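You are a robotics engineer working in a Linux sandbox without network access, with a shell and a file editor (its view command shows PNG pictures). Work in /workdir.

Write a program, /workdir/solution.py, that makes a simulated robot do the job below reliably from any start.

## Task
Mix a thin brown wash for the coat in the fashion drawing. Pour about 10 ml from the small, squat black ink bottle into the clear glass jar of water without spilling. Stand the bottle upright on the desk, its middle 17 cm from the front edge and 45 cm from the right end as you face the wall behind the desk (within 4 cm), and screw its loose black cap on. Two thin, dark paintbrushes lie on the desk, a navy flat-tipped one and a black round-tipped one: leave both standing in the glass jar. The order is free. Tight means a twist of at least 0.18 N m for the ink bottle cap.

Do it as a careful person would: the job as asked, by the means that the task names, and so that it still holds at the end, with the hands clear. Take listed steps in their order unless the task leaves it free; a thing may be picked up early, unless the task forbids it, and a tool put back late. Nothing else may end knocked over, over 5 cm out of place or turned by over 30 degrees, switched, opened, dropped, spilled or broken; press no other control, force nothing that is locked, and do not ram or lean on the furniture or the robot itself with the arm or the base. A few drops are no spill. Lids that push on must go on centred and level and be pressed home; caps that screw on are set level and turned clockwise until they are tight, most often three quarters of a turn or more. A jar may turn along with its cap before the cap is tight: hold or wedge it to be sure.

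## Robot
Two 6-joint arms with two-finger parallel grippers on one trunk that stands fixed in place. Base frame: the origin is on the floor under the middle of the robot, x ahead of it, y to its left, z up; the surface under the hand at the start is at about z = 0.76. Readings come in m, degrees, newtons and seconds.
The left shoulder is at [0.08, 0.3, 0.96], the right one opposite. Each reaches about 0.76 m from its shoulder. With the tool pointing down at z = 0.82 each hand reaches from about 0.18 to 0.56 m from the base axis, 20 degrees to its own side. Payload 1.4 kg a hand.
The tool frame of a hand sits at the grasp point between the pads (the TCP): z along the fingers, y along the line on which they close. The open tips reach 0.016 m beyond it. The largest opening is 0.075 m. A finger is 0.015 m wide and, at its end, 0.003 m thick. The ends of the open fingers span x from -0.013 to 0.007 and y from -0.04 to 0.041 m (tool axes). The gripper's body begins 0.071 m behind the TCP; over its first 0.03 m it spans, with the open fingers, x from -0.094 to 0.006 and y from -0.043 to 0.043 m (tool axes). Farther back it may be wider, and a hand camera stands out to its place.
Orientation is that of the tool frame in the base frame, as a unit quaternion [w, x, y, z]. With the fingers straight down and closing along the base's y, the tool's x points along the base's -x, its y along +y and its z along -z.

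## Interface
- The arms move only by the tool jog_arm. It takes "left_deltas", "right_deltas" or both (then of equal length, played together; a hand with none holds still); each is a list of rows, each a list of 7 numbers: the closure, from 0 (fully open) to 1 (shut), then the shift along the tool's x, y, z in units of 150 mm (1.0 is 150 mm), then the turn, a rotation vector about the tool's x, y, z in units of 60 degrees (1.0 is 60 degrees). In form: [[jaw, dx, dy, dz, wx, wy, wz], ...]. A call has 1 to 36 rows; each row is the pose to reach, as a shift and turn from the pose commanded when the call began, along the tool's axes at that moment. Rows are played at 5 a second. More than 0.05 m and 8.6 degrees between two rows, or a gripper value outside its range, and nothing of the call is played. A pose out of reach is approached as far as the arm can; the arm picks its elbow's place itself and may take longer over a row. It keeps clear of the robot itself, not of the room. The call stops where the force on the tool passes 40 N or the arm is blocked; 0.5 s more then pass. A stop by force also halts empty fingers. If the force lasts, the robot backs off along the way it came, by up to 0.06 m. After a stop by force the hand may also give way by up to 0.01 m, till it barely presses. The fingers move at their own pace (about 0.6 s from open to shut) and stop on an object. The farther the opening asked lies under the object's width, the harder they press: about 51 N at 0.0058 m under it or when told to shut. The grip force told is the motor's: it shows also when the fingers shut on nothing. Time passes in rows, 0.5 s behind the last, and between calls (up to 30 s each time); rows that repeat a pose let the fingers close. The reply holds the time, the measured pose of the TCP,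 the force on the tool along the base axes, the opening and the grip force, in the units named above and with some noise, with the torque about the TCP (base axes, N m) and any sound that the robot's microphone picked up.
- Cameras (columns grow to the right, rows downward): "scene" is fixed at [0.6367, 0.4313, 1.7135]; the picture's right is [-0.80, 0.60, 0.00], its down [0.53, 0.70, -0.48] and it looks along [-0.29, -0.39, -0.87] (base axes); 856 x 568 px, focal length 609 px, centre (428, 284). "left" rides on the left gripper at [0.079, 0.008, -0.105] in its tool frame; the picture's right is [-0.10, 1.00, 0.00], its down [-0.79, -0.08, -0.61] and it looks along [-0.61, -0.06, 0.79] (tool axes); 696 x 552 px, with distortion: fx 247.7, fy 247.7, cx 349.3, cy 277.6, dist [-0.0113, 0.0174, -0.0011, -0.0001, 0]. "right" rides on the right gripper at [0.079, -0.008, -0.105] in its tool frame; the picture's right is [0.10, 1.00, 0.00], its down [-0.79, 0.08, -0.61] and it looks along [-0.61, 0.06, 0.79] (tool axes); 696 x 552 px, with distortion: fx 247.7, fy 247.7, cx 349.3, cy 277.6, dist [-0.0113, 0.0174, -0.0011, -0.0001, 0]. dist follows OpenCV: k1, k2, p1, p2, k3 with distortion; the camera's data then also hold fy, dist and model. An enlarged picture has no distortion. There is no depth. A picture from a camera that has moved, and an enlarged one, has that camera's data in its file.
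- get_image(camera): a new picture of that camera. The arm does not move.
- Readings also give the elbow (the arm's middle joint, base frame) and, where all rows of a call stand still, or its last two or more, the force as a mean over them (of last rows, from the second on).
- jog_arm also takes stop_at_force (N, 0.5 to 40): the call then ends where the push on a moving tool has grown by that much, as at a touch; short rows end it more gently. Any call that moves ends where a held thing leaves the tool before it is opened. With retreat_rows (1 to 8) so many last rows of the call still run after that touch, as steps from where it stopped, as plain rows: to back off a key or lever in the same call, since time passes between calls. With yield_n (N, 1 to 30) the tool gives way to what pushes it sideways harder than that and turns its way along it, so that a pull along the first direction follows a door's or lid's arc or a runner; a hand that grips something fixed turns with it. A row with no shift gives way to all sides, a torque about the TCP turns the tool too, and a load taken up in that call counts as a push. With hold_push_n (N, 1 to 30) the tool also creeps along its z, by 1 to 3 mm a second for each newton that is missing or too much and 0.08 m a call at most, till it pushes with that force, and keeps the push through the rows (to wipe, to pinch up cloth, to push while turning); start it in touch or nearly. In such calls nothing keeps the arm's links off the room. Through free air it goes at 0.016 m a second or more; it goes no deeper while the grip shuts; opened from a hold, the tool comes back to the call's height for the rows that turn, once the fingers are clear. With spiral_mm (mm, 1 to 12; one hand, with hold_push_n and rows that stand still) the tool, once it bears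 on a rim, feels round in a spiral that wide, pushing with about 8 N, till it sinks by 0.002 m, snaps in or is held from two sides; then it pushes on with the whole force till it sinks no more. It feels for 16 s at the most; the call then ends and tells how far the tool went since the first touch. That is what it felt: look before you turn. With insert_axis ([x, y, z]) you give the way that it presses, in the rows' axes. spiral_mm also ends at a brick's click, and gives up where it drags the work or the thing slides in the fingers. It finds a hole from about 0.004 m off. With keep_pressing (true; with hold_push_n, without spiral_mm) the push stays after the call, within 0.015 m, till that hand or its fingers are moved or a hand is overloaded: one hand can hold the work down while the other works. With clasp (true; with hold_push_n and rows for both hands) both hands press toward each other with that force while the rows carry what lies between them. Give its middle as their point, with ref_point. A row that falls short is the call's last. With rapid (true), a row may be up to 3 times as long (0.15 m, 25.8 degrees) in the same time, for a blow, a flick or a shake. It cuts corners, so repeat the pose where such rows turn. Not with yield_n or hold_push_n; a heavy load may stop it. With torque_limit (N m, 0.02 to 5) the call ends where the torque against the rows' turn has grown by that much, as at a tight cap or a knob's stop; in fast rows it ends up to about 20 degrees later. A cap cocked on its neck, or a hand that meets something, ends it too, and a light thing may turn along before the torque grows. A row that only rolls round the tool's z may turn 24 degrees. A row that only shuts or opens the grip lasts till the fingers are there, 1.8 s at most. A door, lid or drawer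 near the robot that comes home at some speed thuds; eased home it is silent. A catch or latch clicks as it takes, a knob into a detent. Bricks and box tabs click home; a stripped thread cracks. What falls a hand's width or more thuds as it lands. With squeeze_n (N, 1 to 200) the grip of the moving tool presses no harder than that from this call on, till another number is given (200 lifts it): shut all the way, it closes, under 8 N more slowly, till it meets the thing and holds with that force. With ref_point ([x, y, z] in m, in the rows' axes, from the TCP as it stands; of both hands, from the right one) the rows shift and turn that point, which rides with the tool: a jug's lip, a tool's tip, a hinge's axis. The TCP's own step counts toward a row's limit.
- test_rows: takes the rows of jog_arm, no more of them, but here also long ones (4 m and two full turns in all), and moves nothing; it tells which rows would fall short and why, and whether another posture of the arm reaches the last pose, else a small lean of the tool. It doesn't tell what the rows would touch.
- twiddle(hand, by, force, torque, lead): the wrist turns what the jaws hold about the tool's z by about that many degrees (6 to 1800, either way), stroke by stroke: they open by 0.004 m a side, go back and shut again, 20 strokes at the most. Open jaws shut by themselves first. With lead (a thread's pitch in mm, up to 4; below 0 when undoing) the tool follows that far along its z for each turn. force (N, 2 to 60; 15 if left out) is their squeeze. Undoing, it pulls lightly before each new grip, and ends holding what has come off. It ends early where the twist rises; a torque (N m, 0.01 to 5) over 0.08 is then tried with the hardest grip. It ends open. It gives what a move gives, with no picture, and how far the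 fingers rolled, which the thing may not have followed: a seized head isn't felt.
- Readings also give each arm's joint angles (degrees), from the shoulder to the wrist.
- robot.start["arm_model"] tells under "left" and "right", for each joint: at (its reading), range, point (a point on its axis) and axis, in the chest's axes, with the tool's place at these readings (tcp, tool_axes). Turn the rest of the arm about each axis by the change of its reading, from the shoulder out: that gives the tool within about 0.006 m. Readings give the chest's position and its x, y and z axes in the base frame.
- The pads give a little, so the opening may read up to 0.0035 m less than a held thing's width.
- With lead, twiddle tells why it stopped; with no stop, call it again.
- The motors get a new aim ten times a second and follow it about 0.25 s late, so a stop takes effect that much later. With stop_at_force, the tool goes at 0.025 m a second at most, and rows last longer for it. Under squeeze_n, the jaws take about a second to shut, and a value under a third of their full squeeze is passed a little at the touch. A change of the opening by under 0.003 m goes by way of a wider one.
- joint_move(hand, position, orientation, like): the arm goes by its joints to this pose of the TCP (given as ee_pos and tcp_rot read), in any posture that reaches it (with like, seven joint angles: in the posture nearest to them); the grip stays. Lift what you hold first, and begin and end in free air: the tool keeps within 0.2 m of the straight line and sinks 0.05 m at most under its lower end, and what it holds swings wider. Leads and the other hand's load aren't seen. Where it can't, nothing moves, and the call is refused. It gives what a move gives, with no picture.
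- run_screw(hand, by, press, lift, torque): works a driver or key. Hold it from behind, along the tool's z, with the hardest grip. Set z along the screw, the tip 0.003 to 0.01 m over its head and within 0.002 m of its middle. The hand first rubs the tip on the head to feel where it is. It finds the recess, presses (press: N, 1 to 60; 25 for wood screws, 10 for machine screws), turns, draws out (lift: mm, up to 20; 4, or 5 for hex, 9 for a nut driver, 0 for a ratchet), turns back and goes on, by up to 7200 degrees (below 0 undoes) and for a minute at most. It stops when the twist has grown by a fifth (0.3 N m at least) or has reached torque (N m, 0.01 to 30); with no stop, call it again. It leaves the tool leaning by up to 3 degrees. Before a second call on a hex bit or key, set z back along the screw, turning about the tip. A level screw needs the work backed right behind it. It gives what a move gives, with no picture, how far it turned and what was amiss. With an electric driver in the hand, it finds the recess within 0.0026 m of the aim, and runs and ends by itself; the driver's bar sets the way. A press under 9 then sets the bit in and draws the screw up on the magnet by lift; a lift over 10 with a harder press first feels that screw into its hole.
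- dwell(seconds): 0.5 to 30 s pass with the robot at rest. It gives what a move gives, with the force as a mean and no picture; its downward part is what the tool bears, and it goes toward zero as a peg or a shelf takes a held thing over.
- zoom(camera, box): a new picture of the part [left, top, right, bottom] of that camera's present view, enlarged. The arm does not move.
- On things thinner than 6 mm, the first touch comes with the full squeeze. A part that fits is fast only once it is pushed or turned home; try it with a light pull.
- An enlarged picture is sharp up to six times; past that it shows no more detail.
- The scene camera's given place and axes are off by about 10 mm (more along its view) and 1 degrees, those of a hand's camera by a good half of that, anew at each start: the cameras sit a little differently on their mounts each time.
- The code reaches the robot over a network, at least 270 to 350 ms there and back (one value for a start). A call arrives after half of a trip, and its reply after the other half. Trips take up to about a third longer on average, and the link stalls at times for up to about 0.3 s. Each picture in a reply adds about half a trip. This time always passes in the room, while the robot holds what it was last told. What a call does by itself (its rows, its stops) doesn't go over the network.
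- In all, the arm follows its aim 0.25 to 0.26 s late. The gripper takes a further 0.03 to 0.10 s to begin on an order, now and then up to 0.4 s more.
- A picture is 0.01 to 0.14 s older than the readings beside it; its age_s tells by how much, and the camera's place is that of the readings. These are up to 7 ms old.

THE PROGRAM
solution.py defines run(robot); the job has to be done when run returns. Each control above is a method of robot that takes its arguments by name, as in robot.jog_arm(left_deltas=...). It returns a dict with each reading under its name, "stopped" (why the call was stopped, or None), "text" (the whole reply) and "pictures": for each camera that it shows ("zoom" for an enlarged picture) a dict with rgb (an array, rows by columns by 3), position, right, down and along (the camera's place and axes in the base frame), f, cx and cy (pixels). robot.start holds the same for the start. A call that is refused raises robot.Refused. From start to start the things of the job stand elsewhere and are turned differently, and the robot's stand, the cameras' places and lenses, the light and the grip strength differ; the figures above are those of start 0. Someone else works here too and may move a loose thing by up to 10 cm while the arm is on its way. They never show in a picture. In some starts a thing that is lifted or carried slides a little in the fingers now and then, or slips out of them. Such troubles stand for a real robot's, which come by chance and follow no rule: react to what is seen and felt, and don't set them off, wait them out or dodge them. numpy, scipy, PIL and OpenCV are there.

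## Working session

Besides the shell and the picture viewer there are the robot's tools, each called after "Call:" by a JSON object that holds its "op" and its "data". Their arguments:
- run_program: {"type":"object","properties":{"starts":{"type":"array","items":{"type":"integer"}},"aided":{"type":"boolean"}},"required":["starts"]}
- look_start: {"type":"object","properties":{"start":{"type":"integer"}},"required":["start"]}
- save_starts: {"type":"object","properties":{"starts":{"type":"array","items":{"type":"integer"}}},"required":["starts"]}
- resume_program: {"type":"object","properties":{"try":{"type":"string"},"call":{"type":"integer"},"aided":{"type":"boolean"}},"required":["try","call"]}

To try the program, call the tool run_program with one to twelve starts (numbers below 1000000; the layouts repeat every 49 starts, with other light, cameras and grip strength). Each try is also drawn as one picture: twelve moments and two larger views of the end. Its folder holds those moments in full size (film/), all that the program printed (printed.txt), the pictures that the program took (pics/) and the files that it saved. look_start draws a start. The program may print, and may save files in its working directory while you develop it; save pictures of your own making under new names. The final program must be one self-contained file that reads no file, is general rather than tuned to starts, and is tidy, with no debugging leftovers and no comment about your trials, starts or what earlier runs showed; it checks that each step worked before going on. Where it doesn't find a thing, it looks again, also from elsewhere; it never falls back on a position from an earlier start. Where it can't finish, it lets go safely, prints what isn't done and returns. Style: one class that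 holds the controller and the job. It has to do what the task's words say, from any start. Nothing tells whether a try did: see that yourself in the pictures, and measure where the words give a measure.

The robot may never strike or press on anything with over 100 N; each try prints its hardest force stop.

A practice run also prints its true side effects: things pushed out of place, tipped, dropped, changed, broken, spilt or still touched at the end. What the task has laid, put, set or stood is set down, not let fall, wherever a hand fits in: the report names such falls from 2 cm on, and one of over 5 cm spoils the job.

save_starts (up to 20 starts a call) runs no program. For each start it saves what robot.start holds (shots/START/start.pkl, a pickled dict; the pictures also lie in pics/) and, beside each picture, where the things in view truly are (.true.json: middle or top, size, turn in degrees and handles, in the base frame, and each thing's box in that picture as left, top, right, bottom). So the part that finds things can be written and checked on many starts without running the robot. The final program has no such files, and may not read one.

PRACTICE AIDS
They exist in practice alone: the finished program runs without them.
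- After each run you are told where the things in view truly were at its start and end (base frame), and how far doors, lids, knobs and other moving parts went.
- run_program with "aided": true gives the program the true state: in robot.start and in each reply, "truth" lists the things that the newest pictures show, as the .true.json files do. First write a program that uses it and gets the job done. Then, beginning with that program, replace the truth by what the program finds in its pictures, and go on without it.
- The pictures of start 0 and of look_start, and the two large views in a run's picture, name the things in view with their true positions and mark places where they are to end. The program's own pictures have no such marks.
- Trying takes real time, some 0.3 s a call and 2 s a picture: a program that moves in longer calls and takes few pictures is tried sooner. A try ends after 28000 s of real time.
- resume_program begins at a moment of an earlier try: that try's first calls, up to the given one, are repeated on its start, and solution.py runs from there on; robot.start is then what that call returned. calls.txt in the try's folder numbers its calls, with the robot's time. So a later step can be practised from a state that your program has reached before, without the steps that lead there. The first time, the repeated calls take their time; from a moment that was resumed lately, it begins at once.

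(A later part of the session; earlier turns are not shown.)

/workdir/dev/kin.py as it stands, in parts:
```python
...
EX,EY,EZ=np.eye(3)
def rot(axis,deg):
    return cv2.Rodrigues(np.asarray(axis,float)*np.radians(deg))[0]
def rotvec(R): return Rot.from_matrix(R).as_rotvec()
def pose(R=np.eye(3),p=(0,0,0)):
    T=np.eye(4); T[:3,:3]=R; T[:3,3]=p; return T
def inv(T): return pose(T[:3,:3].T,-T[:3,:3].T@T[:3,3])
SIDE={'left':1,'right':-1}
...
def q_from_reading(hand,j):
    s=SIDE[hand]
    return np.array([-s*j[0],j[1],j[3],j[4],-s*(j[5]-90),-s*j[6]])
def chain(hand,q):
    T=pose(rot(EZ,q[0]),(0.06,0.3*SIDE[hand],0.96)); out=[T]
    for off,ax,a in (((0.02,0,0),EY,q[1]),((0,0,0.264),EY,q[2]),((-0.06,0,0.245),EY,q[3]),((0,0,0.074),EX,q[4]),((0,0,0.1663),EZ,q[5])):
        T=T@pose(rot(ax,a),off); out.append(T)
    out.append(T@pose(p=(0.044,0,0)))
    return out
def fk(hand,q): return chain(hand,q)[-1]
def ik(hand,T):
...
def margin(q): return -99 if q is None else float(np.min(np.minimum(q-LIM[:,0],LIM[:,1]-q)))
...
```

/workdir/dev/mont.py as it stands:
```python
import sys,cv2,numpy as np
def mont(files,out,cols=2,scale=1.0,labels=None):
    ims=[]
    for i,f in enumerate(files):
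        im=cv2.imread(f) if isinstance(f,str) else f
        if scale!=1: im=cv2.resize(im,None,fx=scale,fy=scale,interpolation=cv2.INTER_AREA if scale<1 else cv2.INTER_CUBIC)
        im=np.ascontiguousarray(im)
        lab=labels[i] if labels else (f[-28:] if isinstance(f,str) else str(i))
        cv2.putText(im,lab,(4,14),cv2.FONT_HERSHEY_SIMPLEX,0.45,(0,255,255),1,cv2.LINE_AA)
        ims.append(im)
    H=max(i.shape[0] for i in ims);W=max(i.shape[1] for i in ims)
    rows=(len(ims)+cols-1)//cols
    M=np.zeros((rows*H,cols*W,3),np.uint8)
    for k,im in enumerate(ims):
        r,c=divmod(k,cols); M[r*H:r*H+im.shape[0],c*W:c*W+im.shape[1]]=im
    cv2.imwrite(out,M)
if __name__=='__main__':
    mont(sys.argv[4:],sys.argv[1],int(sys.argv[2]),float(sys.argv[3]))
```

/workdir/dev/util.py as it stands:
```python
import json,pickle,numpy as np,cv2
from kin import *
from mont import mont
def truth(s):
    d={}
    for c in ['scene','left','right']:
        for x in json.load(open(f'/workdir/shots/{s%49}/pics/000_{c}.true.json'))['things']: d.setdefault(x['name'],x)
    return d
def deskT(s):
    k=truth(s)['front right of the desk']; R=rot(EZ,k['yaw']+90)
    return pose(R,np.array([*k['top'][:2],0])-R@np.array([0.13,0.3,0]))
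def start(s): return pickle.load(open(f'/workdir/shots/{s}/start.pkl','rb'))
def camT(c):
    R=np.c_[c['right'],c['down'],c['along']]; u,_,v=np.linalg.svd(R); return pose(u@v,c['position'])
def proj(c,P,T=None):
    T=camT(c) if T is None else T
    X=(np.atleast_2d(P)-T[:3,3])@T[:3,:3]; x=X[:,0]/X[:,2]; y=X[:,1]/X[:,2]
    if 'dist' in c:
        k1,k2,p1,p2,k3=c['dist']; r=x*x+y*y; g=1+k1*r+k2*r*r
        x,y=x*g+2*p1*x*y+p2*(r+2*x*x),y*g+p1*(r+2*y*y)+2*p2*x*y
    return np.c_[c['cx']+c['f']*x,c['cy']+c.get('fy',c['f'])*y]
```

View /workdir/view/a.png

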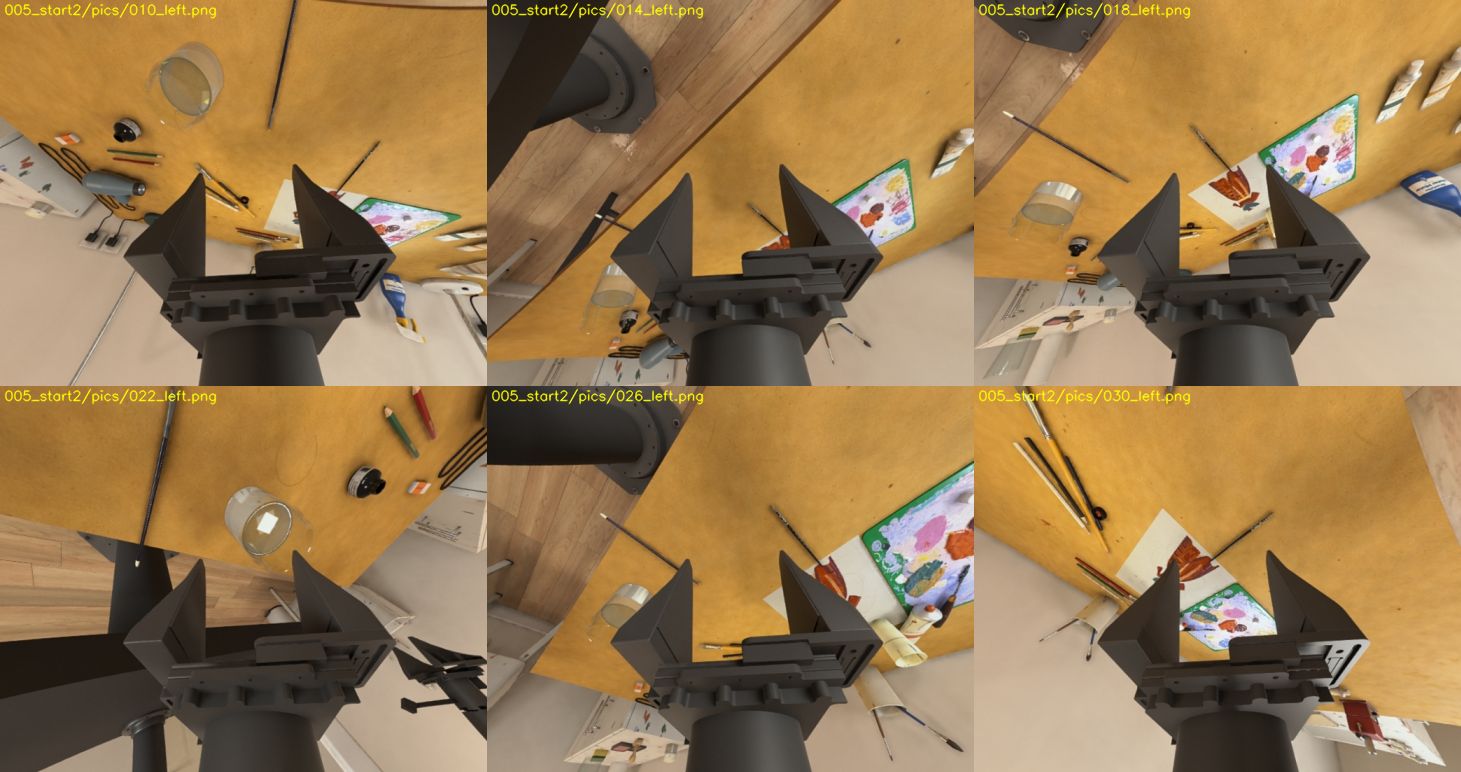

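```bash
cd /workdir; cat > dev/t.py <<'E'
import sys; sys.path.insert(0,'dev')
from util import *
np.set_printoptions(suppress=True,linewidth=170)
d=pickle.load(open(f'runs/005_start2/log.pkl','rb')); L=d['log']
res=0.001
X,Y=np.meshgrid(np.arange(0.25,0.85,res),np.arange(-0.3,0.5,res),indexing='ij'); P=np.c_[X.ravel(),Y.ravel(),np.full(X.size,0.76)]
def rect(c,T=None):
    uv=proj(c,P,T).astype(np.float32).reshape(*X.shape,2)
    return cv2.remap(c['rgb'],uv[...,0],uv[...,1],cv2.INTER_LINEAR)
M=np.zeros((*X.shape,3),np.uint8)
for e in L:
    if e['kind']=='scene': r=rect(e['pic']); M=np.maximum(M,r)
def hp(im):
    g=np.log(im[...,:2].mean(2)+5).astype(np.float32); h=cv2.GaussianBlur(g,(0,0),1.2)-cv2.GaussianBlur(g,(0,0),5)
    return cv2.cvtColor(np.clip(128+h*4000,0,255).astype(np.uint8),cv2.COLOR_GRAY2BGR)
pics=[e for e in L if e['kind']=='pic']
r=rect(pics[0]['pic'])
mont([M[...,::-1],r[...,::-1],hp(M),hp(r)],'view/a.png',2,1)
E
python3 dev/t.py
```

```text
(no output)
```

View /workdir/view/a.png

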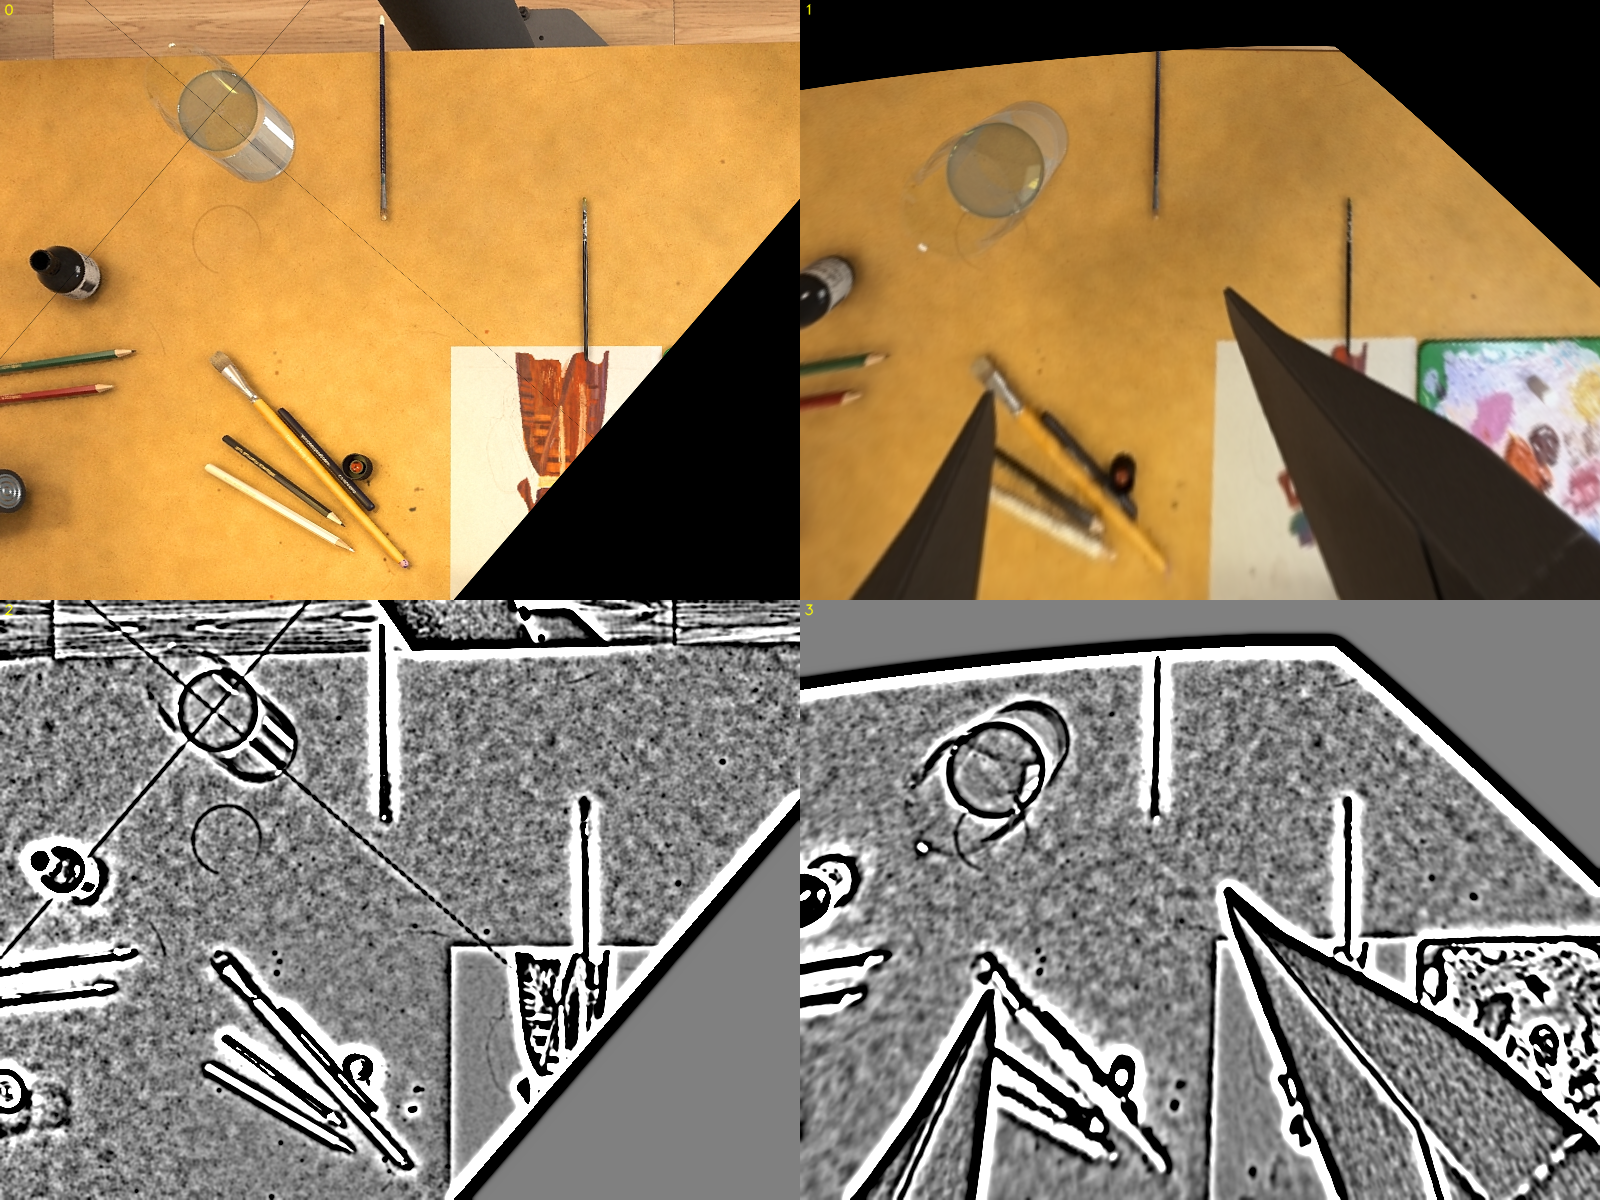

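```bash
cd /workdir; cat > dev/reg.py <<'E'
from util import *
from scipy.optimize import least_squares
DESK=0.76
def rays(c,uv):
    uv=np.asarray(uv,float).reshape(-1,1,2); K=np.array([[c['f'],0,c['cx']],[0,c.get('fy',c['f']),c['cy']],[0,0,1]])
    n=cv2.undistortPoints(uv,K,np.asarray(c.get('dist',np.zeros(5)),float)).reshape(-1,2)
    return np.c_[n,np.ones(len(n))]
def hit(T,n,z=DESK):
    d=n@T[:3,:3].T; return T[:3,3]+d*((z-T[2,3])/d[:,2])[:,None]
def ochre(rgb):
    f=cv2.GaussianBlur(rgb,(0,0),1).astype(np.float32)+4; l=np.log(f)
    a=l[...,0]-l[...,1]; b=l[...,1]-l[...,2]
    m=(a>0.12)&(a<0.75)&(b>0.5)&(f[...,0]>55)&(b>a*1.2)
    return m
def grain(c,T,lo,shape,res,s1=1.2,s2=5):
    X,Y=np.meshgrid(lo[0]+res*np.arange(shape[0]),lo[1]+res*np.arange(shape[1]),indexing='ij'); P=np.c_[X.ravel(),Y.ravel(),np.full(X.size,DESK)]
    Xc=(P-T[:3,3])@T[:3,:3]; ok=(Xc[:,2]>0.02)&(np.hypot(Xc[:,0],Xc[:,1])<2.0*Xc[:,2])
    uv=proj(c,P,T).astype(np.float32); uv[~ok]=-10; uv=uv.reshape(*X.shape,2)
    if 'lum' not in c:
        c['lum']=np.log(c['rgb'].astype(np.float32)@np.float32([0.35,0.5,0.15])+5); c['mask']=cv2.erode(ochre(c['rgb']).astype(np.uint8),np.ones((5,5))).astype(np.float32)
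    g=cv2.remap(c['lum'],uv[...,0],uv[...,1],cv2.INTER_LINEAR); m=(cv2.remap(c['mask'],uv[...,0],uv[...,1],cv2.INTER_LINEAR)>0.99).astype(np.float32)
    d=np.linalg.norm(P-T[:3,3],axis=1); foot=(d/c['f']*(Xc[:,2]/d)**1.5/np.sqrt((T[2,3]-DESK)/d)).reshape(shape)
    m*=foot<0.003
    def nb(s): return cv2.GaussianBlur(g*m,(0,0),s*0.001/res)/np.maximum(cv2.GaussianBlur(m,(0,0),s*0.001/res),1e-3)
    h=(nb(s1)-nb(s2))*m
    h=np.clip(h,-0.025,0.025)
    return h,m,foot
def matches(A,mA,B,mB,half,rad,step,thr=0.3):
    out=[]; H,W=A.shape
    cov=cv2.blur(mA,(2*half+1,)*2)
    for i in range(half,H-half,step):
        for j in range(half,W-half,step):
            if cov[i,j]<0.7: continue
            i0,i1,j0,j1=max(i-half-rad,0),min(i+half+rad+1,H),max(j-half-rad,0),min(j+half+rad+1,W)
            if mB[i0:i1,j0:j1].mean()<0.3: continue
            r=cv2.matchTemplate(B[i0:i1,j0:j1]+1e-6,A[i-half:i+half+1,j-half:j+half+1],cv2.TM_CCORR_NORMED)
            a,b=np.unravel_index(r.argmax(),r.shape)
            if r[a,b]<thr or not(0<a<r.shape[0]-1 and 0<b<r.shape[1]-1): continue
            da=0.5*(r[a-1,b]-r[a+1,b])/(r[a-1,b]-2*r[a,b]+r[a+1,b]-1e-9); db=0.5*(r[a,b-1]-r[a,b+1])/(r[a,b-1]-2*r[a,b]+r[a,b+1]-1e-9)
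            out.append([i,j,i0+half+a+da,j0+half+b+db,r[a,b]])
    return np.array(out).reshape(-1,5)
def nudge(T,x): return pose(Rot.from_rotvec(x[:3]).as_matrix()@T[:3,:3],T[:3,3]+x[3:6])
def localize(c,T,M,mM,lo,res,verbose=False):
    for stage,(half,rad,step,tol) in enumerate([(22,70,30,0.005),(20,14,20,0.002),(16,4,16,0.0012)]):
        A,mA,foot=grain(c,T,lo,M.shape,res)
        m=matches(A,mA,M,mM,half,rad,step)
        if len(m)<8: return None
        src=np.c_[lo+m[:,:2]*res,np.full(len(m),DESK)]; dst=np.c_[lo+m[:,2:4]*res,np.full(len(m),DESK)]
        Hm,inl=cv2.findHomography(src[:,:2],dst[:,:2],cv2.RANSAC,tol,maxIters=3000)
        if Hm is None or inl.sum()<7: return None
        inl=inl.ravel()>0
        n=(src-T[:3,3])@T[:3,:3]; n/=n[:,2:]
        f=least_squares(lambda x:np.r_[(hit(nudge(T,x),n[inl])-dst[inl])[:,:2].ravel()/0.0005,x[:3]/0.1,x[3:]/0.03],np.zeros(6),loss='soft_l1')
        T=nudge(T,f.x)
        if verbose: print('  ',stage,len(m),inl.sum(),np.median(m[inl,4]).round(2),np.std(f.fun[:-6]*0.5).round(2))
    return T,n[inl],dst[inl],np.std(f.fun[:-6]*0.5),np.median(m[inl,4])
E
cat > dev/t.py <<'E'
import sys,time; sys.path.insert(0,'dev')
from reg import *
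np.set_printoptions(suppress=True,linewidth=170)
for run in sys.argv[1:]:
    d=pickle.load(open(f'runs/{run}/log.pkl','rb')); L=d['log']
    res=0.001; lo=np.array([0.15,-0.65]); shape=(750,1300)
    M=np.zeros(shape,np.float32); mM=M.copy()
    for e in L:
        if e['kind']=='scene': h,m,_=grain(e['pic'],camT(e['pic']),lo,shape,res); M+=h; mM+=m; S=camT(e['pic'])
    M/=np.maximum(mM,1); mM=np.minimum(mM,1)
    out=[]; s=''
    for e in L:
        if e['kind']!='pic': continue
        t=time.time(); T0=camT(e['pic']); r=localize(e['pic'],T0,M,mM,lo,res)
        if r is None: s+=' FAIL'; continue
        T,n,dst,sd,cc=r; s+=f' {len(n)}/{sd:.2f}/{cc:.2f}'
        out.append(dict(hand=e['hand'],qc=e['q'],r=e['r'],T0=T0,T=T,n=n,dst=dst))
    print(run,time.time()-t,s)
    pickle.dump(dict(out=out,S=S),open(f'runs/{run}/loc.pkl','wb'))
E
python3 dev/t.py 005_start2 005_start7 005_start15
```

```text
005_start2 0.8939521312713623  835/0.79/0.79 454/0.63/0.76 567/0.52/0.81 435/0.44/0.73 569/0.59/0.80 589/0.60/0.84 476/0.70/0.80 312/0.40/0.86 813/0.74/0.81 243/0.47/0.87 687/0.66/0.81 767/0.64/0.82 529/0.44/0.82 674/0.81/0.79 542/0.50/0.84 235/0.44/0.86 619/0.71/0.76 585/0.49/0.85 392/0.78/0.82 641/0.53/0.84 458/0.54/0.83 568/0.69/0.79 338/0.77/0.64 571/1.06/0.62 445/0.85/0.65 397/1.07/0.69 611/0.96/0.64 450/0.74/0.67 249/0.61/0.64 508/0.94/0.69 254/0.57/0.67 466/1.20/0.67 418/0.75/0.71 495/0.95/0.63 491/0.98/0.63 473/0.91/0.66 482/0.89/0.68 468/0.87/0.64 625/0.92/0.66 717/0.98/0.65 445/1.08/0.66 292/0.95/0.70 408/0.97/0.71 386/1.06/0.66
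005_start7 0.7153265476226807  637/0.67/0.83 514/0.45/0.81 546/0.47/0.84 433/0.56/0.75 601/0.59/0.84 505/0.39/0.88 437/0.52/0.85 261/0.33/0.88 682/0.63/0.86 253/0.47/0.91 626/0.50/0.87 680/0.43/0.86 451/0.34/0.82 561/0.75/0.84 422/0.43/0.86 173/0.30/0.90 654/0.61/0.81 451/0.34/0.89 345/0.49/0.87 524/0.49/0.88 405/0.46/0.89 622/0.65/0.81 495/0.80/0.74 336/0.58/0.76 400/0.68/0.76 512/0.80/0.77 597/1.12/0.75 580/1.09/0.75 579/0.96/0.75 457/0.98/0.72 499/0.93/0.72 607/0.89/0.73 311/0.71/0.72 433/0.97/0.75 530/1.00/0.70 547/0.75/0.76 597/0.83/0.74 464/0.89/0.70 538/0.93/0.74 507/0.84/0.75 504/1.05/0.73 483/0.80/0.74 434/0.93/0.72 414/0.79/0.72
005_start15 0.6739964485168457  641/0.36/0.71 649/0.44/0.66 602/0.34/0.73 463/0.38/0.68 611/0.37/0.68 407/0.27/0.75 347/0.38/0.68 320/0.32/0.74 696/0.33/0.73 359/0.28/0.77 613/0.35/0.70 570/0.34/0.73 302/0.28/0.78 546/0.33/0.73 388/0.31/0.76 272/0.28/0.76 607/0.39/0.67 432/0.27/0.78 326/0.35/0.77 630/0.31/0.75 362/0.34/0.71 518/0.39/0.66 562/0.38/0.73 386/0.35/0.74 533/0.39/0.72 400/0.38/0.76 734/0.46/0.71 739/0.44/0.71 496/0.44/0.74 522/0.41/0.73 484/0.42/0.72 759/0.43/0.72 439/0.38/0.74 453/0.35/0.73 625/0.42/0.71 477/0.42/0.75 714/0.35/0.72 568/0.41/0.68 581/0.35/0.73 429/0.36/0.75 565/0.37/0.71 499/0.41/0.75 454/0.40/0.74 571/0.40/0.71/workdir/dev/reg.py:22: RuntimeWarning: invalid value encountered in power
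  d=np.linalg.norm(P-T[:3,3],axis=1); foot=(d/c['f']*(Xc[:,2]/d)**1.5/np.sqrt((T[2,3]-DESK)/d)).reshape(shape)
/workdir/dev/reg.py:18: RuntimeWarning: overflow encountered in cast
  uv=proj(c,P,T).astype(np.float32); uv[~ok]=-10; uv=uv.reshape(*X.shape,2)
```

```bash
cd /workdir; cat > dev/t2.py <<'E'
import sys,time; sys.path.insert(0,'dev')
from reg import *
np.set_printoptions(suppress=True,linewidth=170)
for run in sys.argv[1:]:
    d=pickle.load(open(f'runs/{run}/loc.pkl','rb')); out=d['out']; S=d['S']
    for o in out:
        m=(o['dst']-S[:3,3])@S[:3,:3]; o['m']=m/m[:,2:]
        k=np.random.default_rng(0).permutation(len(m))[:150]; o['m']=o['m'][k]; o['n']=o['n'][k]
    def inner(S2,keep=False):
        res=[]
        for o in out:
            dst=hit(S2,o['m']); T=o['T']
            for it in range(3):
                f=lambda x:(hit(nudge(T,x),o['n'])-dst)[:,:2].ravel()
                r=f(np.zeros(6)); J=np.array([(f(np.eye(6)[i]*1e-5)-r)/1e-5 for i in range(6)]).T
                T=nudge(T,-np.linalg.lstsq(J,r,rcond=None)[0])
            res.append(f(np.zeros(6)))
            if keep: o['T']=T
        return np.concatenate(res)*1000
    f=least_squares(lambda x:inner(nudge(S,np.r_[x,0,0,0,0])),np.zeros(2),diff_step=None,x_scale=0.01,loss='soft_l1',f_scale=0.4)
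    S2=nudge(S,np.r_[f.x,0,0,0,0]); r=inner(S2,True)
    print(run,'tilt',np.degrees(f.x),'rms',r.std(),np.median(np.abs(r))*1.48)
    pickle.dump(dict(out=out,S=S2),open(f'runs/{run}/ba.pkl','wb'))
    for o in out[:8]+out[22:27]:
        E=inv(o['T0'])@o['T']; print(o['hand'],o['qc'].round(0),((o['T'][:3,3]-o['T0'][:3,3])*1000).round(1),np.degrees(rotvec(o['T'][:3,:3]@o['T0'][:3,:3].T)).round(2))
E
python3 dev/t2.py 005_start2 005_start7 005_start15
```

```text
005_start2 tilt [-1.1652383 -0.1685732] rms 0.3303381176895143 0.24904460814031637
left [-33.  15.  88.  56.   1. -44.] [ 2.5 -9.9  8.5] [2.71 0.58 1.58]
left [ -5.  -1. 123.  53.  -7.  30.] [ -3.8 -12.3  11.9] [1.78 0.98 1.05]
left [-1. 10. 91. 62. -0. 29.] [ -4.9 -11.5  12.8] [1.6  1.32 1.22]
left [-43.  14. 111.  32.  15. 100.] [-2.3  2.2  6.5] [2.46 0.06 1.75]
left [-14.  32.  74.  75.   1.  25.] [ -0.2 -11.8  13.5] [2.25 0.63 0.71]
left [ -1.  20.  89.  54.  10. -52.] [ 3.7 -7.8  8.6] [1.72 2.   1.14]
left [ -35.   18.   99.   56.   -7. -107.] [ 6.9 -6.6  3.5] [2.59 0.48 1.2 ]
left [ -2.   6. 112.  42.  -3. -81.] [ 2.7 -6.3  6.7] [1.38 1.84 1.3 ]
right [51. 37. 73. 62. -6. -4.] [  8.6 -14.6  -4. ] [-0.44  2.16  0.37]
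right [ 24.  12. 103.  46. -10.  33.] [  4.8 -15.4  -2.9] [0.67 1.5  0.86]
right [ 26.  25.  83.  76.   2. -26.] [  8.6 -15.5  -3.5] [ 1.59  1.91 -0.21]
right [ 30.  21.  80.  55.  -7. -78.] [ 11.  -10.   -7.4] [0.41 2.75 1.01]
right [26.  6. 94. 71. 11. 28.] [  3.9 -16.7  -0.7] [1.02 1.6  0.78]
005_start7 tilt [-0.87052523 -0.47393782] rms 0.2907727652625932 0.20454691518933643
left [-33.  15.  88.  56.   1. -44.] [  5.6  12.6 -13.3] [ 1.47  1.37 -2.44]
left [ -5.  -1. 123.  53.  -7.  30.] [  6.2   0.1 -15.7] [-1.22  1.8  -2.56]
left [-1. 10. 91. 62. -0. 29.] [  6.3  -1.  -13.7] [-0.79  1.6  -2.74]
left [-43.  14. 111.  32.  15. 100.] [-14.1  -0.4 -18.9] [ 1.08  1.36 -2.56]
left [-14.  32.  74.  75.   1.  25.] [  2.6  -1.7 -15.2] [-0.92  1.54 -2.44]
left [ -1.  20.  89.  54.  10. -52.] [  1.3  12.2 -14.1] [-0.15  1.69 -2.54]
left [ -35.   18.   99.   56.   -7. -107.] [ -3.3  23.8 -17.7] [ 1.38  2.38 -2.24]
left [ -2.   6. 112.  42.  -3. -81.] [ -4.6  16.4 -15. ] [ 0.06  2.39 -2.56]
right [  0.  24.  77.  71.   4. 114.] [-17.    5.3 -16.4] [-1.7  -0.48  2.38]
right [  1.  19.  95.  48.  16. 106.] [-13.8   4.1 -12.8] [-1.95  0.13  1.92]
right [ 49.  31.  80.  59.  10. 104.] [ -5.9   9.4 -19.5] [-2.21 -1.92  2.14]
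right [ 33.  28.  90.  48.   8. -54.] [-17.   22.6 -14.1] [-1.52 -2.4   2.49]
right [ 8. 20. 91. 76.  1. 24.] [-11.2  15.6 -21.2] [-1.61 -1.94  3.07]
005_start15 tilt [-0.38246449  0.13491999] rms 0.2996195563892587 0.23508441282917514
left [-33.  15.  88.  56.   1. -44.] [ 10.7 -20.4   6. ] [ 0.71 -1.16  2.61]
left [ -5.  -1. 123.  53.  -7.  30.] [  6.  -21.1   7.5] [ 1.63 -1.43  2.17]
left [-1. 10. 91. 62. -0. 29.] [  5.1 -19.7   8.8] [ 1.36 -0.93  2.46]
left [-43.  14. 111.  32.  15. 100.] [ 2.5 -9.5 10.7] [ 0.84 -1.53  3.04]
left [-14.  32.  74.  75.   1.  25.] [  7.5 -21.4   8.1] [ 1.89 -1.44  1.87]
left [ -1.  20.  89.  54.  10. -52.] [ 11.8 -15.6   4.9] [ 1.13 -0.38  2.21]
left [ -35.   18.   99.   56.   -7. -107.] [ 13.3 -15.9   4.7] [ 0.52 -1.98  2.33]
left [ -2.   6. 112.  42.  -3. -81.] [ 11.4 -13.9   6.4] [ 0.75 -1.05  2.37]
right [  0.  24.  77.  71.   4. 114.] [  3.8 -11.6   8.8] [2.38 0.79 3.33]
right [  1.  19.  95.  48.  16. 106.] [  2.1 -11.1   4. ] [1.91 1.67 3.56]
right [ 49.  31.  80.  59.  10. 104.] [  2.9 -23.    1.7] [-0.14  2.45  3.36]
right [ 33.  28.  90.  48.   8. -54.] [ 27.5 -20.3   0.1] [0.89 2.51 3.84]
right [ 8. 20. 91. 76.  1. 24.] [ 11.  -27.1   7.6] [3.38 0.64 2.74]
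```

```bash
cd /workdir; cat > dev/t3.py <<'E'
import sys,time; sys.path.insert(0,'dev')
from reg import *
np.set_printoptions(suppress=True,linewidth=190)
AX=[2,1,1,1,0,2]
def gtorque(h,q):
    c=chain(h,q)
    ms=[(1,(0,0,0.13),1.2),(2,(-0.05,0,0.125),0.8),(3,(0,0,0.05),0.4),(4,(0.0,0,0.03),0.35),(5,(0,0,-0.09),0.6)]
    tau=np.zeros(6)
    for k,p,m in ms:
        P=(c[k]@[*p,1])[:3]
        for j in range(k+1): tau[j]+=np.cross(P-c[j][:3,3],[0,0,-9.81*m])@c[j][:3,AX[j]]
    return tau
def mount(h):
    s=SIDE[h]; a=np.array([-0.6096,-0.0597*s,0.7905]); r=np.array([-0.0975*s,0.9952,0]); r-=a*(a@r); a/=np.linalg.norm(a); r/=np.linalg.norm(r)
    return pose(np.c_[r,np.cross(a,r),a],(0.0793,0.0078*s,-0.105))
if __name__=='__main__':
  for run in sys.argv[1:]:
    d=pickle.load(open(f'runs/{run}/ba.pkl','rb')); out=d['out']; S=d['S']; prev={h:np.array([SIDE[h]*55,10,90,60,0,0.]) for h in SIDE}
    for o in out:
        h=o['hand']; o['q']=ik(h,o['T0']@inv(mount(h))); o['qj']=q_from_reading(h,o['r'][h+'_joint angles']); o['tau']=gtorque(h,o['q']); o['dir']=np.sign(o['qc']-prev[h]); prev[h]=o['qc']
    print(run,'q diff',np.std([o['q']-o['qj'] for o in out],axis=0).round(2),'tau',np.mean([o['tau'] for o in out],axis=0).round(2),np.std([o['tau'] for o in out],axis=0).round(2))
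    def res(x,use):
        r=[]
        for o in out:
            h=o['hand']; p=x[4:][(h=='right')*42:][:42]
            q=o['qj']+p[:6]
            if 'c' in use: q=q+p[12:18]*o['tau']
            if 'b' in use: q=q+p[18:24]*o['dir']
            if 's' in use: q=q+p[24:30]*np.tanh(o['tau']/0.02)
            if 'g' in use: q=q+p[30:36]*np.radians(o['qj']-[0,20,90,60,0,0])
            B=np.eye(4)
            if 'B' in use: c=np.array([0.06,0.3*SIDE[h],0.96]); B=pose(p=c+p[39:42]/1000)@pose(Rot.from_rotvec(np.radians(p[36:39])).as_matrix())@pose(p=-c)
            T=B@fk(h,q)@mount(h)@pose(Rot.from_rotvec(np.radians(p[6:9])).as_matrix(),p[9:12]/1000)
            f=np.array([*S[:2,3],DESK]); Rz=rot(EZ,x[2]); M=pose(Rz@o['T'][:3,:3],f+(1+x[3]/1000)*Rz@(o['T'][:3,3]-f)+[x[0]/1000,x[1]/1000,0])
            r.append(np.r_[(M[:3,3]-T[:3,3])*1000,np.degrees(rotvec(M[:3,:3]@T[:3,:3].T))*4])
        return np.array(r)
    for use in ['','c','b','s','g','B','cb','cbsgB']:
        sig=np.r_[10,10,1,10,np.tile(np.r_[[2]*6,[1]*3,[6]*3,[1]*6,[1]*6,[1]*6,[1]*6,[1]*3,[5]*3],2)]
        f=least_squares(lambda x:np.r_[res(x,use).ravel(),x/sig*0.7],np.zeros(88))
        r=res(f.x,use); print(f'{use:6s}',(r.std(0)/[1,1,1,4,4,4]).round(2),f.x[:4].round(1))
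        if use in('cb','cbsgB'):
            for k in range(2): print('     ',f.x[4+42*k:][:24 if use=='cb' else 42].round(2))
E
python3 dev/t3.py 005_start2 005_start7 005_start15
```

```text
005_start2 q diff [0.07 0.06 0.08 0.06 0.05 0.07] tau [ 0.    7.32  4.57  0.24  0.02 -0.  ] [0.   1.35 0.24 0.24 0.08 0.  ]
       [0.64 0.52 0.73 0.32 0.19 0.17] [-5.6  1.3 -0.5 -7.2]
c      [0.52 0.57 0.67 0.26 0.09 0.17] [-6.4  1.  -0.6 -7.6]
b      [0.56 0.29 0.66 0.31 0.18 0.09] [-5.6  0.2 -0.6 -9.8]
s      [0.62 0.57 0.72 0.28 0.11 0.17] [-5.9  1.1 -0.5 -7.7]
g      [0.64 0.55 0.68 0.27 0.12 0.14] [-6.3  0.  -0.6 -8.5]
B      [0.48 0.52 0.6  0.15 0.18 0.16] [-6.2  0.9 -0.6 -7.7]
cb     [0.44 0.32 0.62 0.27 0.08 0.09] [-6.1 -0.2 -0.6 -9.8]
      [-0.31 -0.42 -0.35  1.34 -1.77 -0.64  0.    0.23  0.21 -3.02  5.97 -3.1  -0.    0.06  0.08  0.63  1.12  0.   -0.11 -0.02  0.04  0.05  0.01 -0.04]
      [-0.61 -0.53 -0.44  1.24 -1.6  -0.39 -0.53  0.2   0.24 -2.83 -2.74  6.01 -0.    0.08  0.14  0.66  1.41  0.   -0.14 -0.04  0.03 -0.01 -0.05 -0.01]
cbsgB  [0.26 0.22 0.31 0.06 0.05 0.06] [-6.7 -0.4 -0.6 -9.7]
      [-0.23  0.23 -0.1   1.33 -1.54 -0.66 -0.02  0.24  0.21 -2.92  5.71 -2.78  0.    0.07  0.05  0.5   0.15  0.   -0.14 -0.06  0.    0.02 -0.05 -0.03  0.    0.06 -0.02  0.12  0.05 -0.    0.04
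  0.06  0.19  0.16 -0.25 -0.01 -0.03 -0.98 -0.06  0.05  0.03 -0.27]
      [-0.58  0.21 -0.03  1.69 -1.87 -0.38 -0.62  0.21  0.25 -2.81 -2.27  5.21 -0.    0.07  0.07 -0.01  0.13  0.   -0.15 -0.07 -0.01 -0.01 -0.06 -0.01 -0.    0.05 -0.01  0.18  0.03  0.    0.24
  0.13  0.04 -0.06 -0.12 -0.06  0.1  -1.23 -0.15  1.62  0.07 -3.76]
005_start7 q diff [0.09 0.08 0.11 0.08 0.04 0.09] tau [0.   6.97 4.55 0.23 0.   0.  ] [0.   1.4  0.25 0.25 0.07 0.  ]
       [0.59 0.6  0.88 0.31 0.16 0.15] [-2.  19.9  2.  17.4]
c      [0.46 0.67 0.85 0.28 0.09 0.15] [-2.7 19.   1.9 16.5]
b      [0.55 0.34 0.82 0.3  0.16 0.09] [-1.  16.5  1.8 14.7]
s      [0.57 0.61 0.86 0.28 0.12 0.16] [-2.3 19.7  2.  17. ]
g      [0.55 0.65 0.83 0.29 0.11 0.14] [-2.5 18.2  1.9 15.5]
B      [0.42 0.58 0.44 0.13 0.15 0.14] [ 4.5  8.   1.1 16.2]
cb     [0.4  0.42 0.79 0.28 0.09 0.08] [-1.2 15.4  1.7 13.9]
      [ 1.42 -0.05 -0.44  1.76  1.03  1.67 -0.46 -0.13  0.53 -0.94  0.69 16.51 -0.    0.03  0.12  0.64  1.04  0.   -0.13 -0.05 -0.01  0.05  0.02 -0.03]
      [ 1.92 -0.62 -0.62 -1.26  1.65 -1.69 -0.27  0.01 -1.    5.96 -3.04 14.02 -0.    0.08  0.14  0.36  0.62  0.   -0.13 -0.02 -0.    0.   -0.1   0.01]
cbsgB  [0.23 0.26 0.24 0.04 0.06 0.05] [ 3.9  6.1  1.  13.5]
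      [ 0.64  0.21 -0.07  2.09  1.23  1.7  -0.48 -0.13  0.53 -0.89  1.21 16.14 -0.    0.06  0.04  0.47  0.18 -0.   -0.16 -0.06 -0.   -0.02 -0.03 -0.03  0.    0.05 -0.02  0.12  0.02 -0.    0.16
 -0.11 -0.08  0.21 -0.3  -0.   -0.03 -0.96  0.16  3.53 -1.39 -3.43]
      [ 0.79  0.37  0.06 -0.88  1.25 -1.81 -0.32  0.03 -1.01  5.93 -2.67 13.38  0.    0.09 -0.05  0.33  0.34  0.   -0.13 -0.02 -0.   -0.02 -0.04 -0.02  0.    0.09  0.01  0.04 -0.02  0.    0.05
 -0.15  0.13  0.09 -0.67 -0.02  0.16 -1.45  0.2  -4.5  -0.14 -3.27]
005_start15 q diff [0.08 0.11 0.13 0.06 0.04 0.07] tau [ 0.    6.96  4.56  0.23  0.   -0.  ] [0.   1.4  0.24 0.25 0.07 0.  ]
       [0.59 0.58 0.86 0.23 0.16 0.18] [-9.6  3.1 -0.9 -2.4]
c      [0.45 0.59 0.77 0.19 0.09 0.18] [-11.1   2.4  -1.   -3.2]
b      [0.54 0.36 0.78 0.21 0.15 0.09] [-10.4   0.4  -1.1  -5.1]
s      [0.56 0.59 0.83 0.2  0.13 0.18] [-9.9  2.9 -0.9 -2.8]
g      [0.52 0.63 0.77 0.19 0.11 0.15] [-11.2   1.7  -1.   -4.9]
B      [0.49 0.56 0.43 0.13 0.15 0.16] [-9.1  4.5 -0.8 -1.5]
cb     [0.39 0.34 0.71 0.18 0.08 0.09] [-11.4  -0.6  -1.2  -5.6]
      [-1.3  -0.44 -0.37 -1.06 -2.04 -1.81  0.34  0.29 -0.26 -1.03  6.01 -2.44  0.    0.05  0.06  0.47  0.98  0.   -0.13  0.02  0.03  0.03 -0.03 -0.03]
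      [-1.55 -0.85 -0.48  0.61 -2.83 -3.08 -0.12  0.4  -0.22 -5.81 -0.94 -3.54  0.    0.12  0.12  0.64  0.59  0.   -0.14 -0.07 -0.04  0.   -0.1  -0.02]
cbsgB  [0.22 0.24 0.2  0.03 0.05 0.05] [-11.1   3.   -0.9  -5.3]
      [-0.79  0.2  -0.15 -1.19 -1.95 -1.81  0.33  0.29 -0.26 -0.98  5.75 -2.18 -0.    0.04  0.06  0.36  0.15 -0.   -0.15 -0.    0.02  0.02 -0.07 -0.03  0.    0.05 -0.04  0.07  0.03 -0.    0.02
  0.07  0.01 -0.02 -0.27  0.01 -0.12 -0.7  -0.2  -0.29 -0.25  0.54]
      [-1.15  0.07 -0.56  1.11 -3.42 -3.15 -0.16  0.4  -0.24 -5.77 -0.2  -4.76 -0.    0.06  0.09  0.5   0.15 -0.   -0.14 -0.03 -0.01 -0.04 -0.04 -0.04  0.    0.02 -0.14  0.07  0.03 -0.    0.02
  0.02 -0.03  0.13 -0.31 -0.02 -0.35 -0.85 -0.29  3.06 -0.51 -3.84]
```

```bash
cd /workdir; cat > dev/exp3.py <<'E'
import pickle
def run(robot):
    s=robot.start; log=[]; h='left'
    def strip(r): return {k:v for k,v in r.items() if k not in('pictures','truth','text')}
    sc=s['pictures']['scene']
    def pr(P):
        d=np.array(P)-sc['position']; z=d@sc['along']; return sc['cx']+sc['f']*(d@sc['right'])/z, sc['cy']+sc['f']*(d@sc['down'])/z
    p=np.array([0.56,0.12,0.95])
    def find(axis):
        best=None
        for a in range(0,360,10):
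          for sg in ([1,-1] if axis==1 else [-1]):
            v=sc['position']-p; v=sg*v/np.linalg.norm(v); z=np.cross(v,EZ); z/=np.linalg.norm(z); z=rot(v,a)@z
            R=np.c_[np.cross(v,z),v,z] if axis==1 else np.c_[v,np.cross(z,v),z]
            T=pose(R,p+0.04*z); q=ik(h,T)
            if q is not None and (best is None or margin(q)>best[0]): best=(margin(q),T,q)
        return best
    for axis in (1,0):
        m,T,q=find(axis); print(m,q); x,y,z,w=Rot.from_matrix(T[:3,:3]).as_quat()
        robot.joint_move(hand=h,position=T[:3,3].tolist(),orientation=[w,x,y,z])
        for jaw in (0,1):
            r=robot.jog_arm(left_deltas=[[jaw,0,0,0,0,0,0]]*3)
            u,v=pr((T@[0,0,-0.11,1])[:3]); w=135
            pic=robot.zoom(camera='scene',box=[int(max(u-w*1.2,0)),int(max(v-w*0.8,0)),int(min(u+w*1.2,856)),int(min(v+w*0.8,568))])['pictures']['zoom']
            own=robot.zoom(camera='left',box=[232,184,464,368])['pictures']['zoom']
            log.append(dict(r=strip(r),pic=pic,own=own,full=robot.get_image(camera='left')['pictures']['left']))
    pickle.dump(log,open('log.pkl','wb'))
E
cat dev/kin.py dev/exp3.py > solution.py
```

```text
(no output)
```

Call:
{"op": "run_program", "data": {"starts": [2]}}

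```text
start 2: the program ran to its end; ended at 17 s after 18 calls; force stops 0; side effects: none; picture: runs/006_start2/film.png
truly, at the start (base frame, m): ink bottle middle [0.521, -0.237, 0.784], turned 170.0 degrees; jar of clean water middle [0.391, -0.056, 0.814], turned 138.0 degrees; front right of the desk top [0.43, -0.3, 0.76], turned -90.0 degrees; navy flat brush middle [0.369, 0.07, 0.763], turned -90.0 degrees; black round brush middle [0.53, 0.27, 0.763], turned 90.0 degrees; green sketching pencil middle [0.605, -0.264, 0.764], turned 7.0 degrees; blunt red pencil middle [0.637, -0.275, 0.764], turned 6.0 degrees; eraser middle [0.6, -0.45, 0.766], turned -70.0 degrees; coat study middle [0.745, 0.238, 0.76], its own corners [[0.598, 0.345, 0.76], [0.595, 0.135, 0.76], [0.892, 0.131, 0.76], [0.895, 0.341, 0.76]], 100% lying open; hair dryer middle [0.785, -0.371, 0.787], turned -91.0 degrees; green paint palette middle [0.755, 0.452, 0.762], turned -91.0 degrees; cap of the olive green tube middle [0.613, 0.639, 0.775], turned -101.0 degrees; hair dryer's key middle [0.799, -0.416, 0.804], slid to -0.0 (shut 0.0, open 0.002); ink bottle cap middle [0.714, 0.042, 0.766], turned -90.0 degrees; tube of olive green paint middle [0.666, 0.629, 0.768], turned -101.0 degrees; long yellow brush middle [0.706, -0.006, 0.765], turned 132.0 degrees
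truly, at the end (base frame, m): ink bottle middle [0.521, -0.237, 0.784], turned 170.0 degrees; jar of clean water middle [0.391, -0.056, 0.814], turned 138.0 degrees; front right of the desk top [0.43, -0.3, 0.76], turned -90.0 degrees; navy flat brush middle [0.369, 0.07, 0.763], turned -90.0 degrees; black round brush middle [0.53, 0.27, 0.763], turned 90.0 degrees; ink bottle cap middle [0.714, 0.042, 0.766], turned -90.0 degrees; navy fine liner middle [0.706, 0.01, 0.765], turned -48.0 degrees; long yellow brush middle [0.706, -0.006, 0.765], turned 132.0 degrees; green sketching pencil middle [0.605, -0.264, 0.764], turned 7.0 degrees; coat study middle [0.745, 0.238, 0.76], its own corners [[0.598, 0.345, 0.76], [0.595, 0.135, 0.76], [0.892, 0.131, 0.76], [0.895, 0.341, 0.76]], 100% lying open; charcoal pencil middle [0.728, -0.032, 0.764], turned -37.0 degrees; blunt red pencil middle [0.637, -0.275, 0.764], turned 6.0 degrees; white pastel pencil middle [0.755, -0.036, 0.764], turned -30.0 degrees; eraser middle [0.6, -0.45, 0.766], turned -70.0 degrees; rinse cup middle [0.858, 0.283, 0.807], turned -90.0 degrees; wide red brush middle [0.928, 0.136, 0.765], turned 2.0 degrees
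truly, parts that move: hair dryer's key slides from 0 (shut) to 2 (open) mm: -0 at the start, -0 to -0 on the way, -0 at the end
63.06772590252763 [-28.79528435  32.8522416  104.7034853  -24.9322741  -23.5855933
  53.85603229]
63.54932689548508 [-21.19193843  27.95566497 108.07220853 -24.4506731  -16.53913634
 -33.10044516]
```

```bash
cd /workdir; cat > dev/t4.py <<'E'
import sys,time,glob; sys.path.insert(0,'dev')
from reg import *
from t3 import gtorque,mount
log=pickle.load(open(sorted(glob.glob('runs/*_start2/log.pkl'))[-1],'rb'))
S=pickle.load(open('runs/005_start2/ba.pkl','rb'))['S']
x=[-6.7,-0.4,-0.6,-9.7]; f=np.array([*S[:2,3],DESK]); Rz=rot(EZ,x[2]); S=pose(Rz@S[:3,:3],f+(1+x[3]/1000)*Rz@(S[:3,3]-f)+[x[0]/1000,x[1]/1000,0])
ims=[]
for k,e in enumerate(log):
    h='left'; q=q_from_reading(h,e['r'][h+'_joint angles']); tau=gtorque(h,q)
    q=q+[-0.23,0.23,-0.1,1.33,-1.54,-0.66]+np.array([0,0.07,0.05,0.5,0.15,0])*tau+np.array([0,0.06,-0.02,0.12,0.05,0])*np.tanh(tau/0.02)+np.array([0.04,0.06,0.19,0.16,-0.25,0])*np.radians(q-[0,20,90,60,0,0])
    c=np.array([0.06,0.3,0.96]); T=pose(p=c)@pose(rot(EY,-0.98))@pose(p=-c)@fk(h,q)
    res=0.0004; A,Z=np.meshgrid(np.arange(-0.14,0.14,res),np.arange(-0.27,0.03,res))
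    P=np.c_[A.ravel(),0*A.ravel(),Z.ravel()] if k<2 else np.c_[0*A.ravel(),A.ravel(),Z.ravel()]
    print((inv(T)@S)[:3,3].round(3), e['own']['rgb'].shape,e['own']['f'])
    uv=proj(e['pic'],P@T[:3,:3].T+T[:3,3],S).astype(np.float32).reshape(*A.shape,2)
    im=cv2.remap(e['pic']['rgb'],uv[...,0],uv[...,1],cv2.INTER_LINEAR)[...,::-1]; im=(255*(im/255.)**0.6).astype(np.uint8).copy()
    for a in np.arange(-0.14,0.14,0.02):
        j=int(round((a+0.14)/res)); im[::3,j]=(0,255,0); cv2.putText(im,f'{a*1000:.0f}',(j+2,740),0,0.4,(255,0,0))
    for z in np.arange(-0.26,0.03,0.02):
        i=int(round((z+0.27)/res)); im[i,::3]=(0,255,0); cv2.putText(im,f'{z*1000:.0f}',(2,i-2),0,0.4,(255,0,0))
    ims.append(im)
mont(ims,'view/a.png',2,1)
mont([e['own']['rgb'][...,::-1] for e in log[2:]],'view/b.png',2,1)
E
python3 dev/t4.py
```

```text
[ 0.007  0.759 -0.042] (549, 696, 3) 737.7Traceback (most recent call last):
  File "/workdir/dev/t4.py", line 18, in <module>
    j=int(round((a+0.14)/res)); im[::3,j]=(0,255,0); cv2.putText(im,f'{a*1000:.0f}',(j+2,740),0,0.4,(255,0,0))
                                ~~^^^^^^^
IndexError: index 700 is out of bounds for axis 1 with size 700
```

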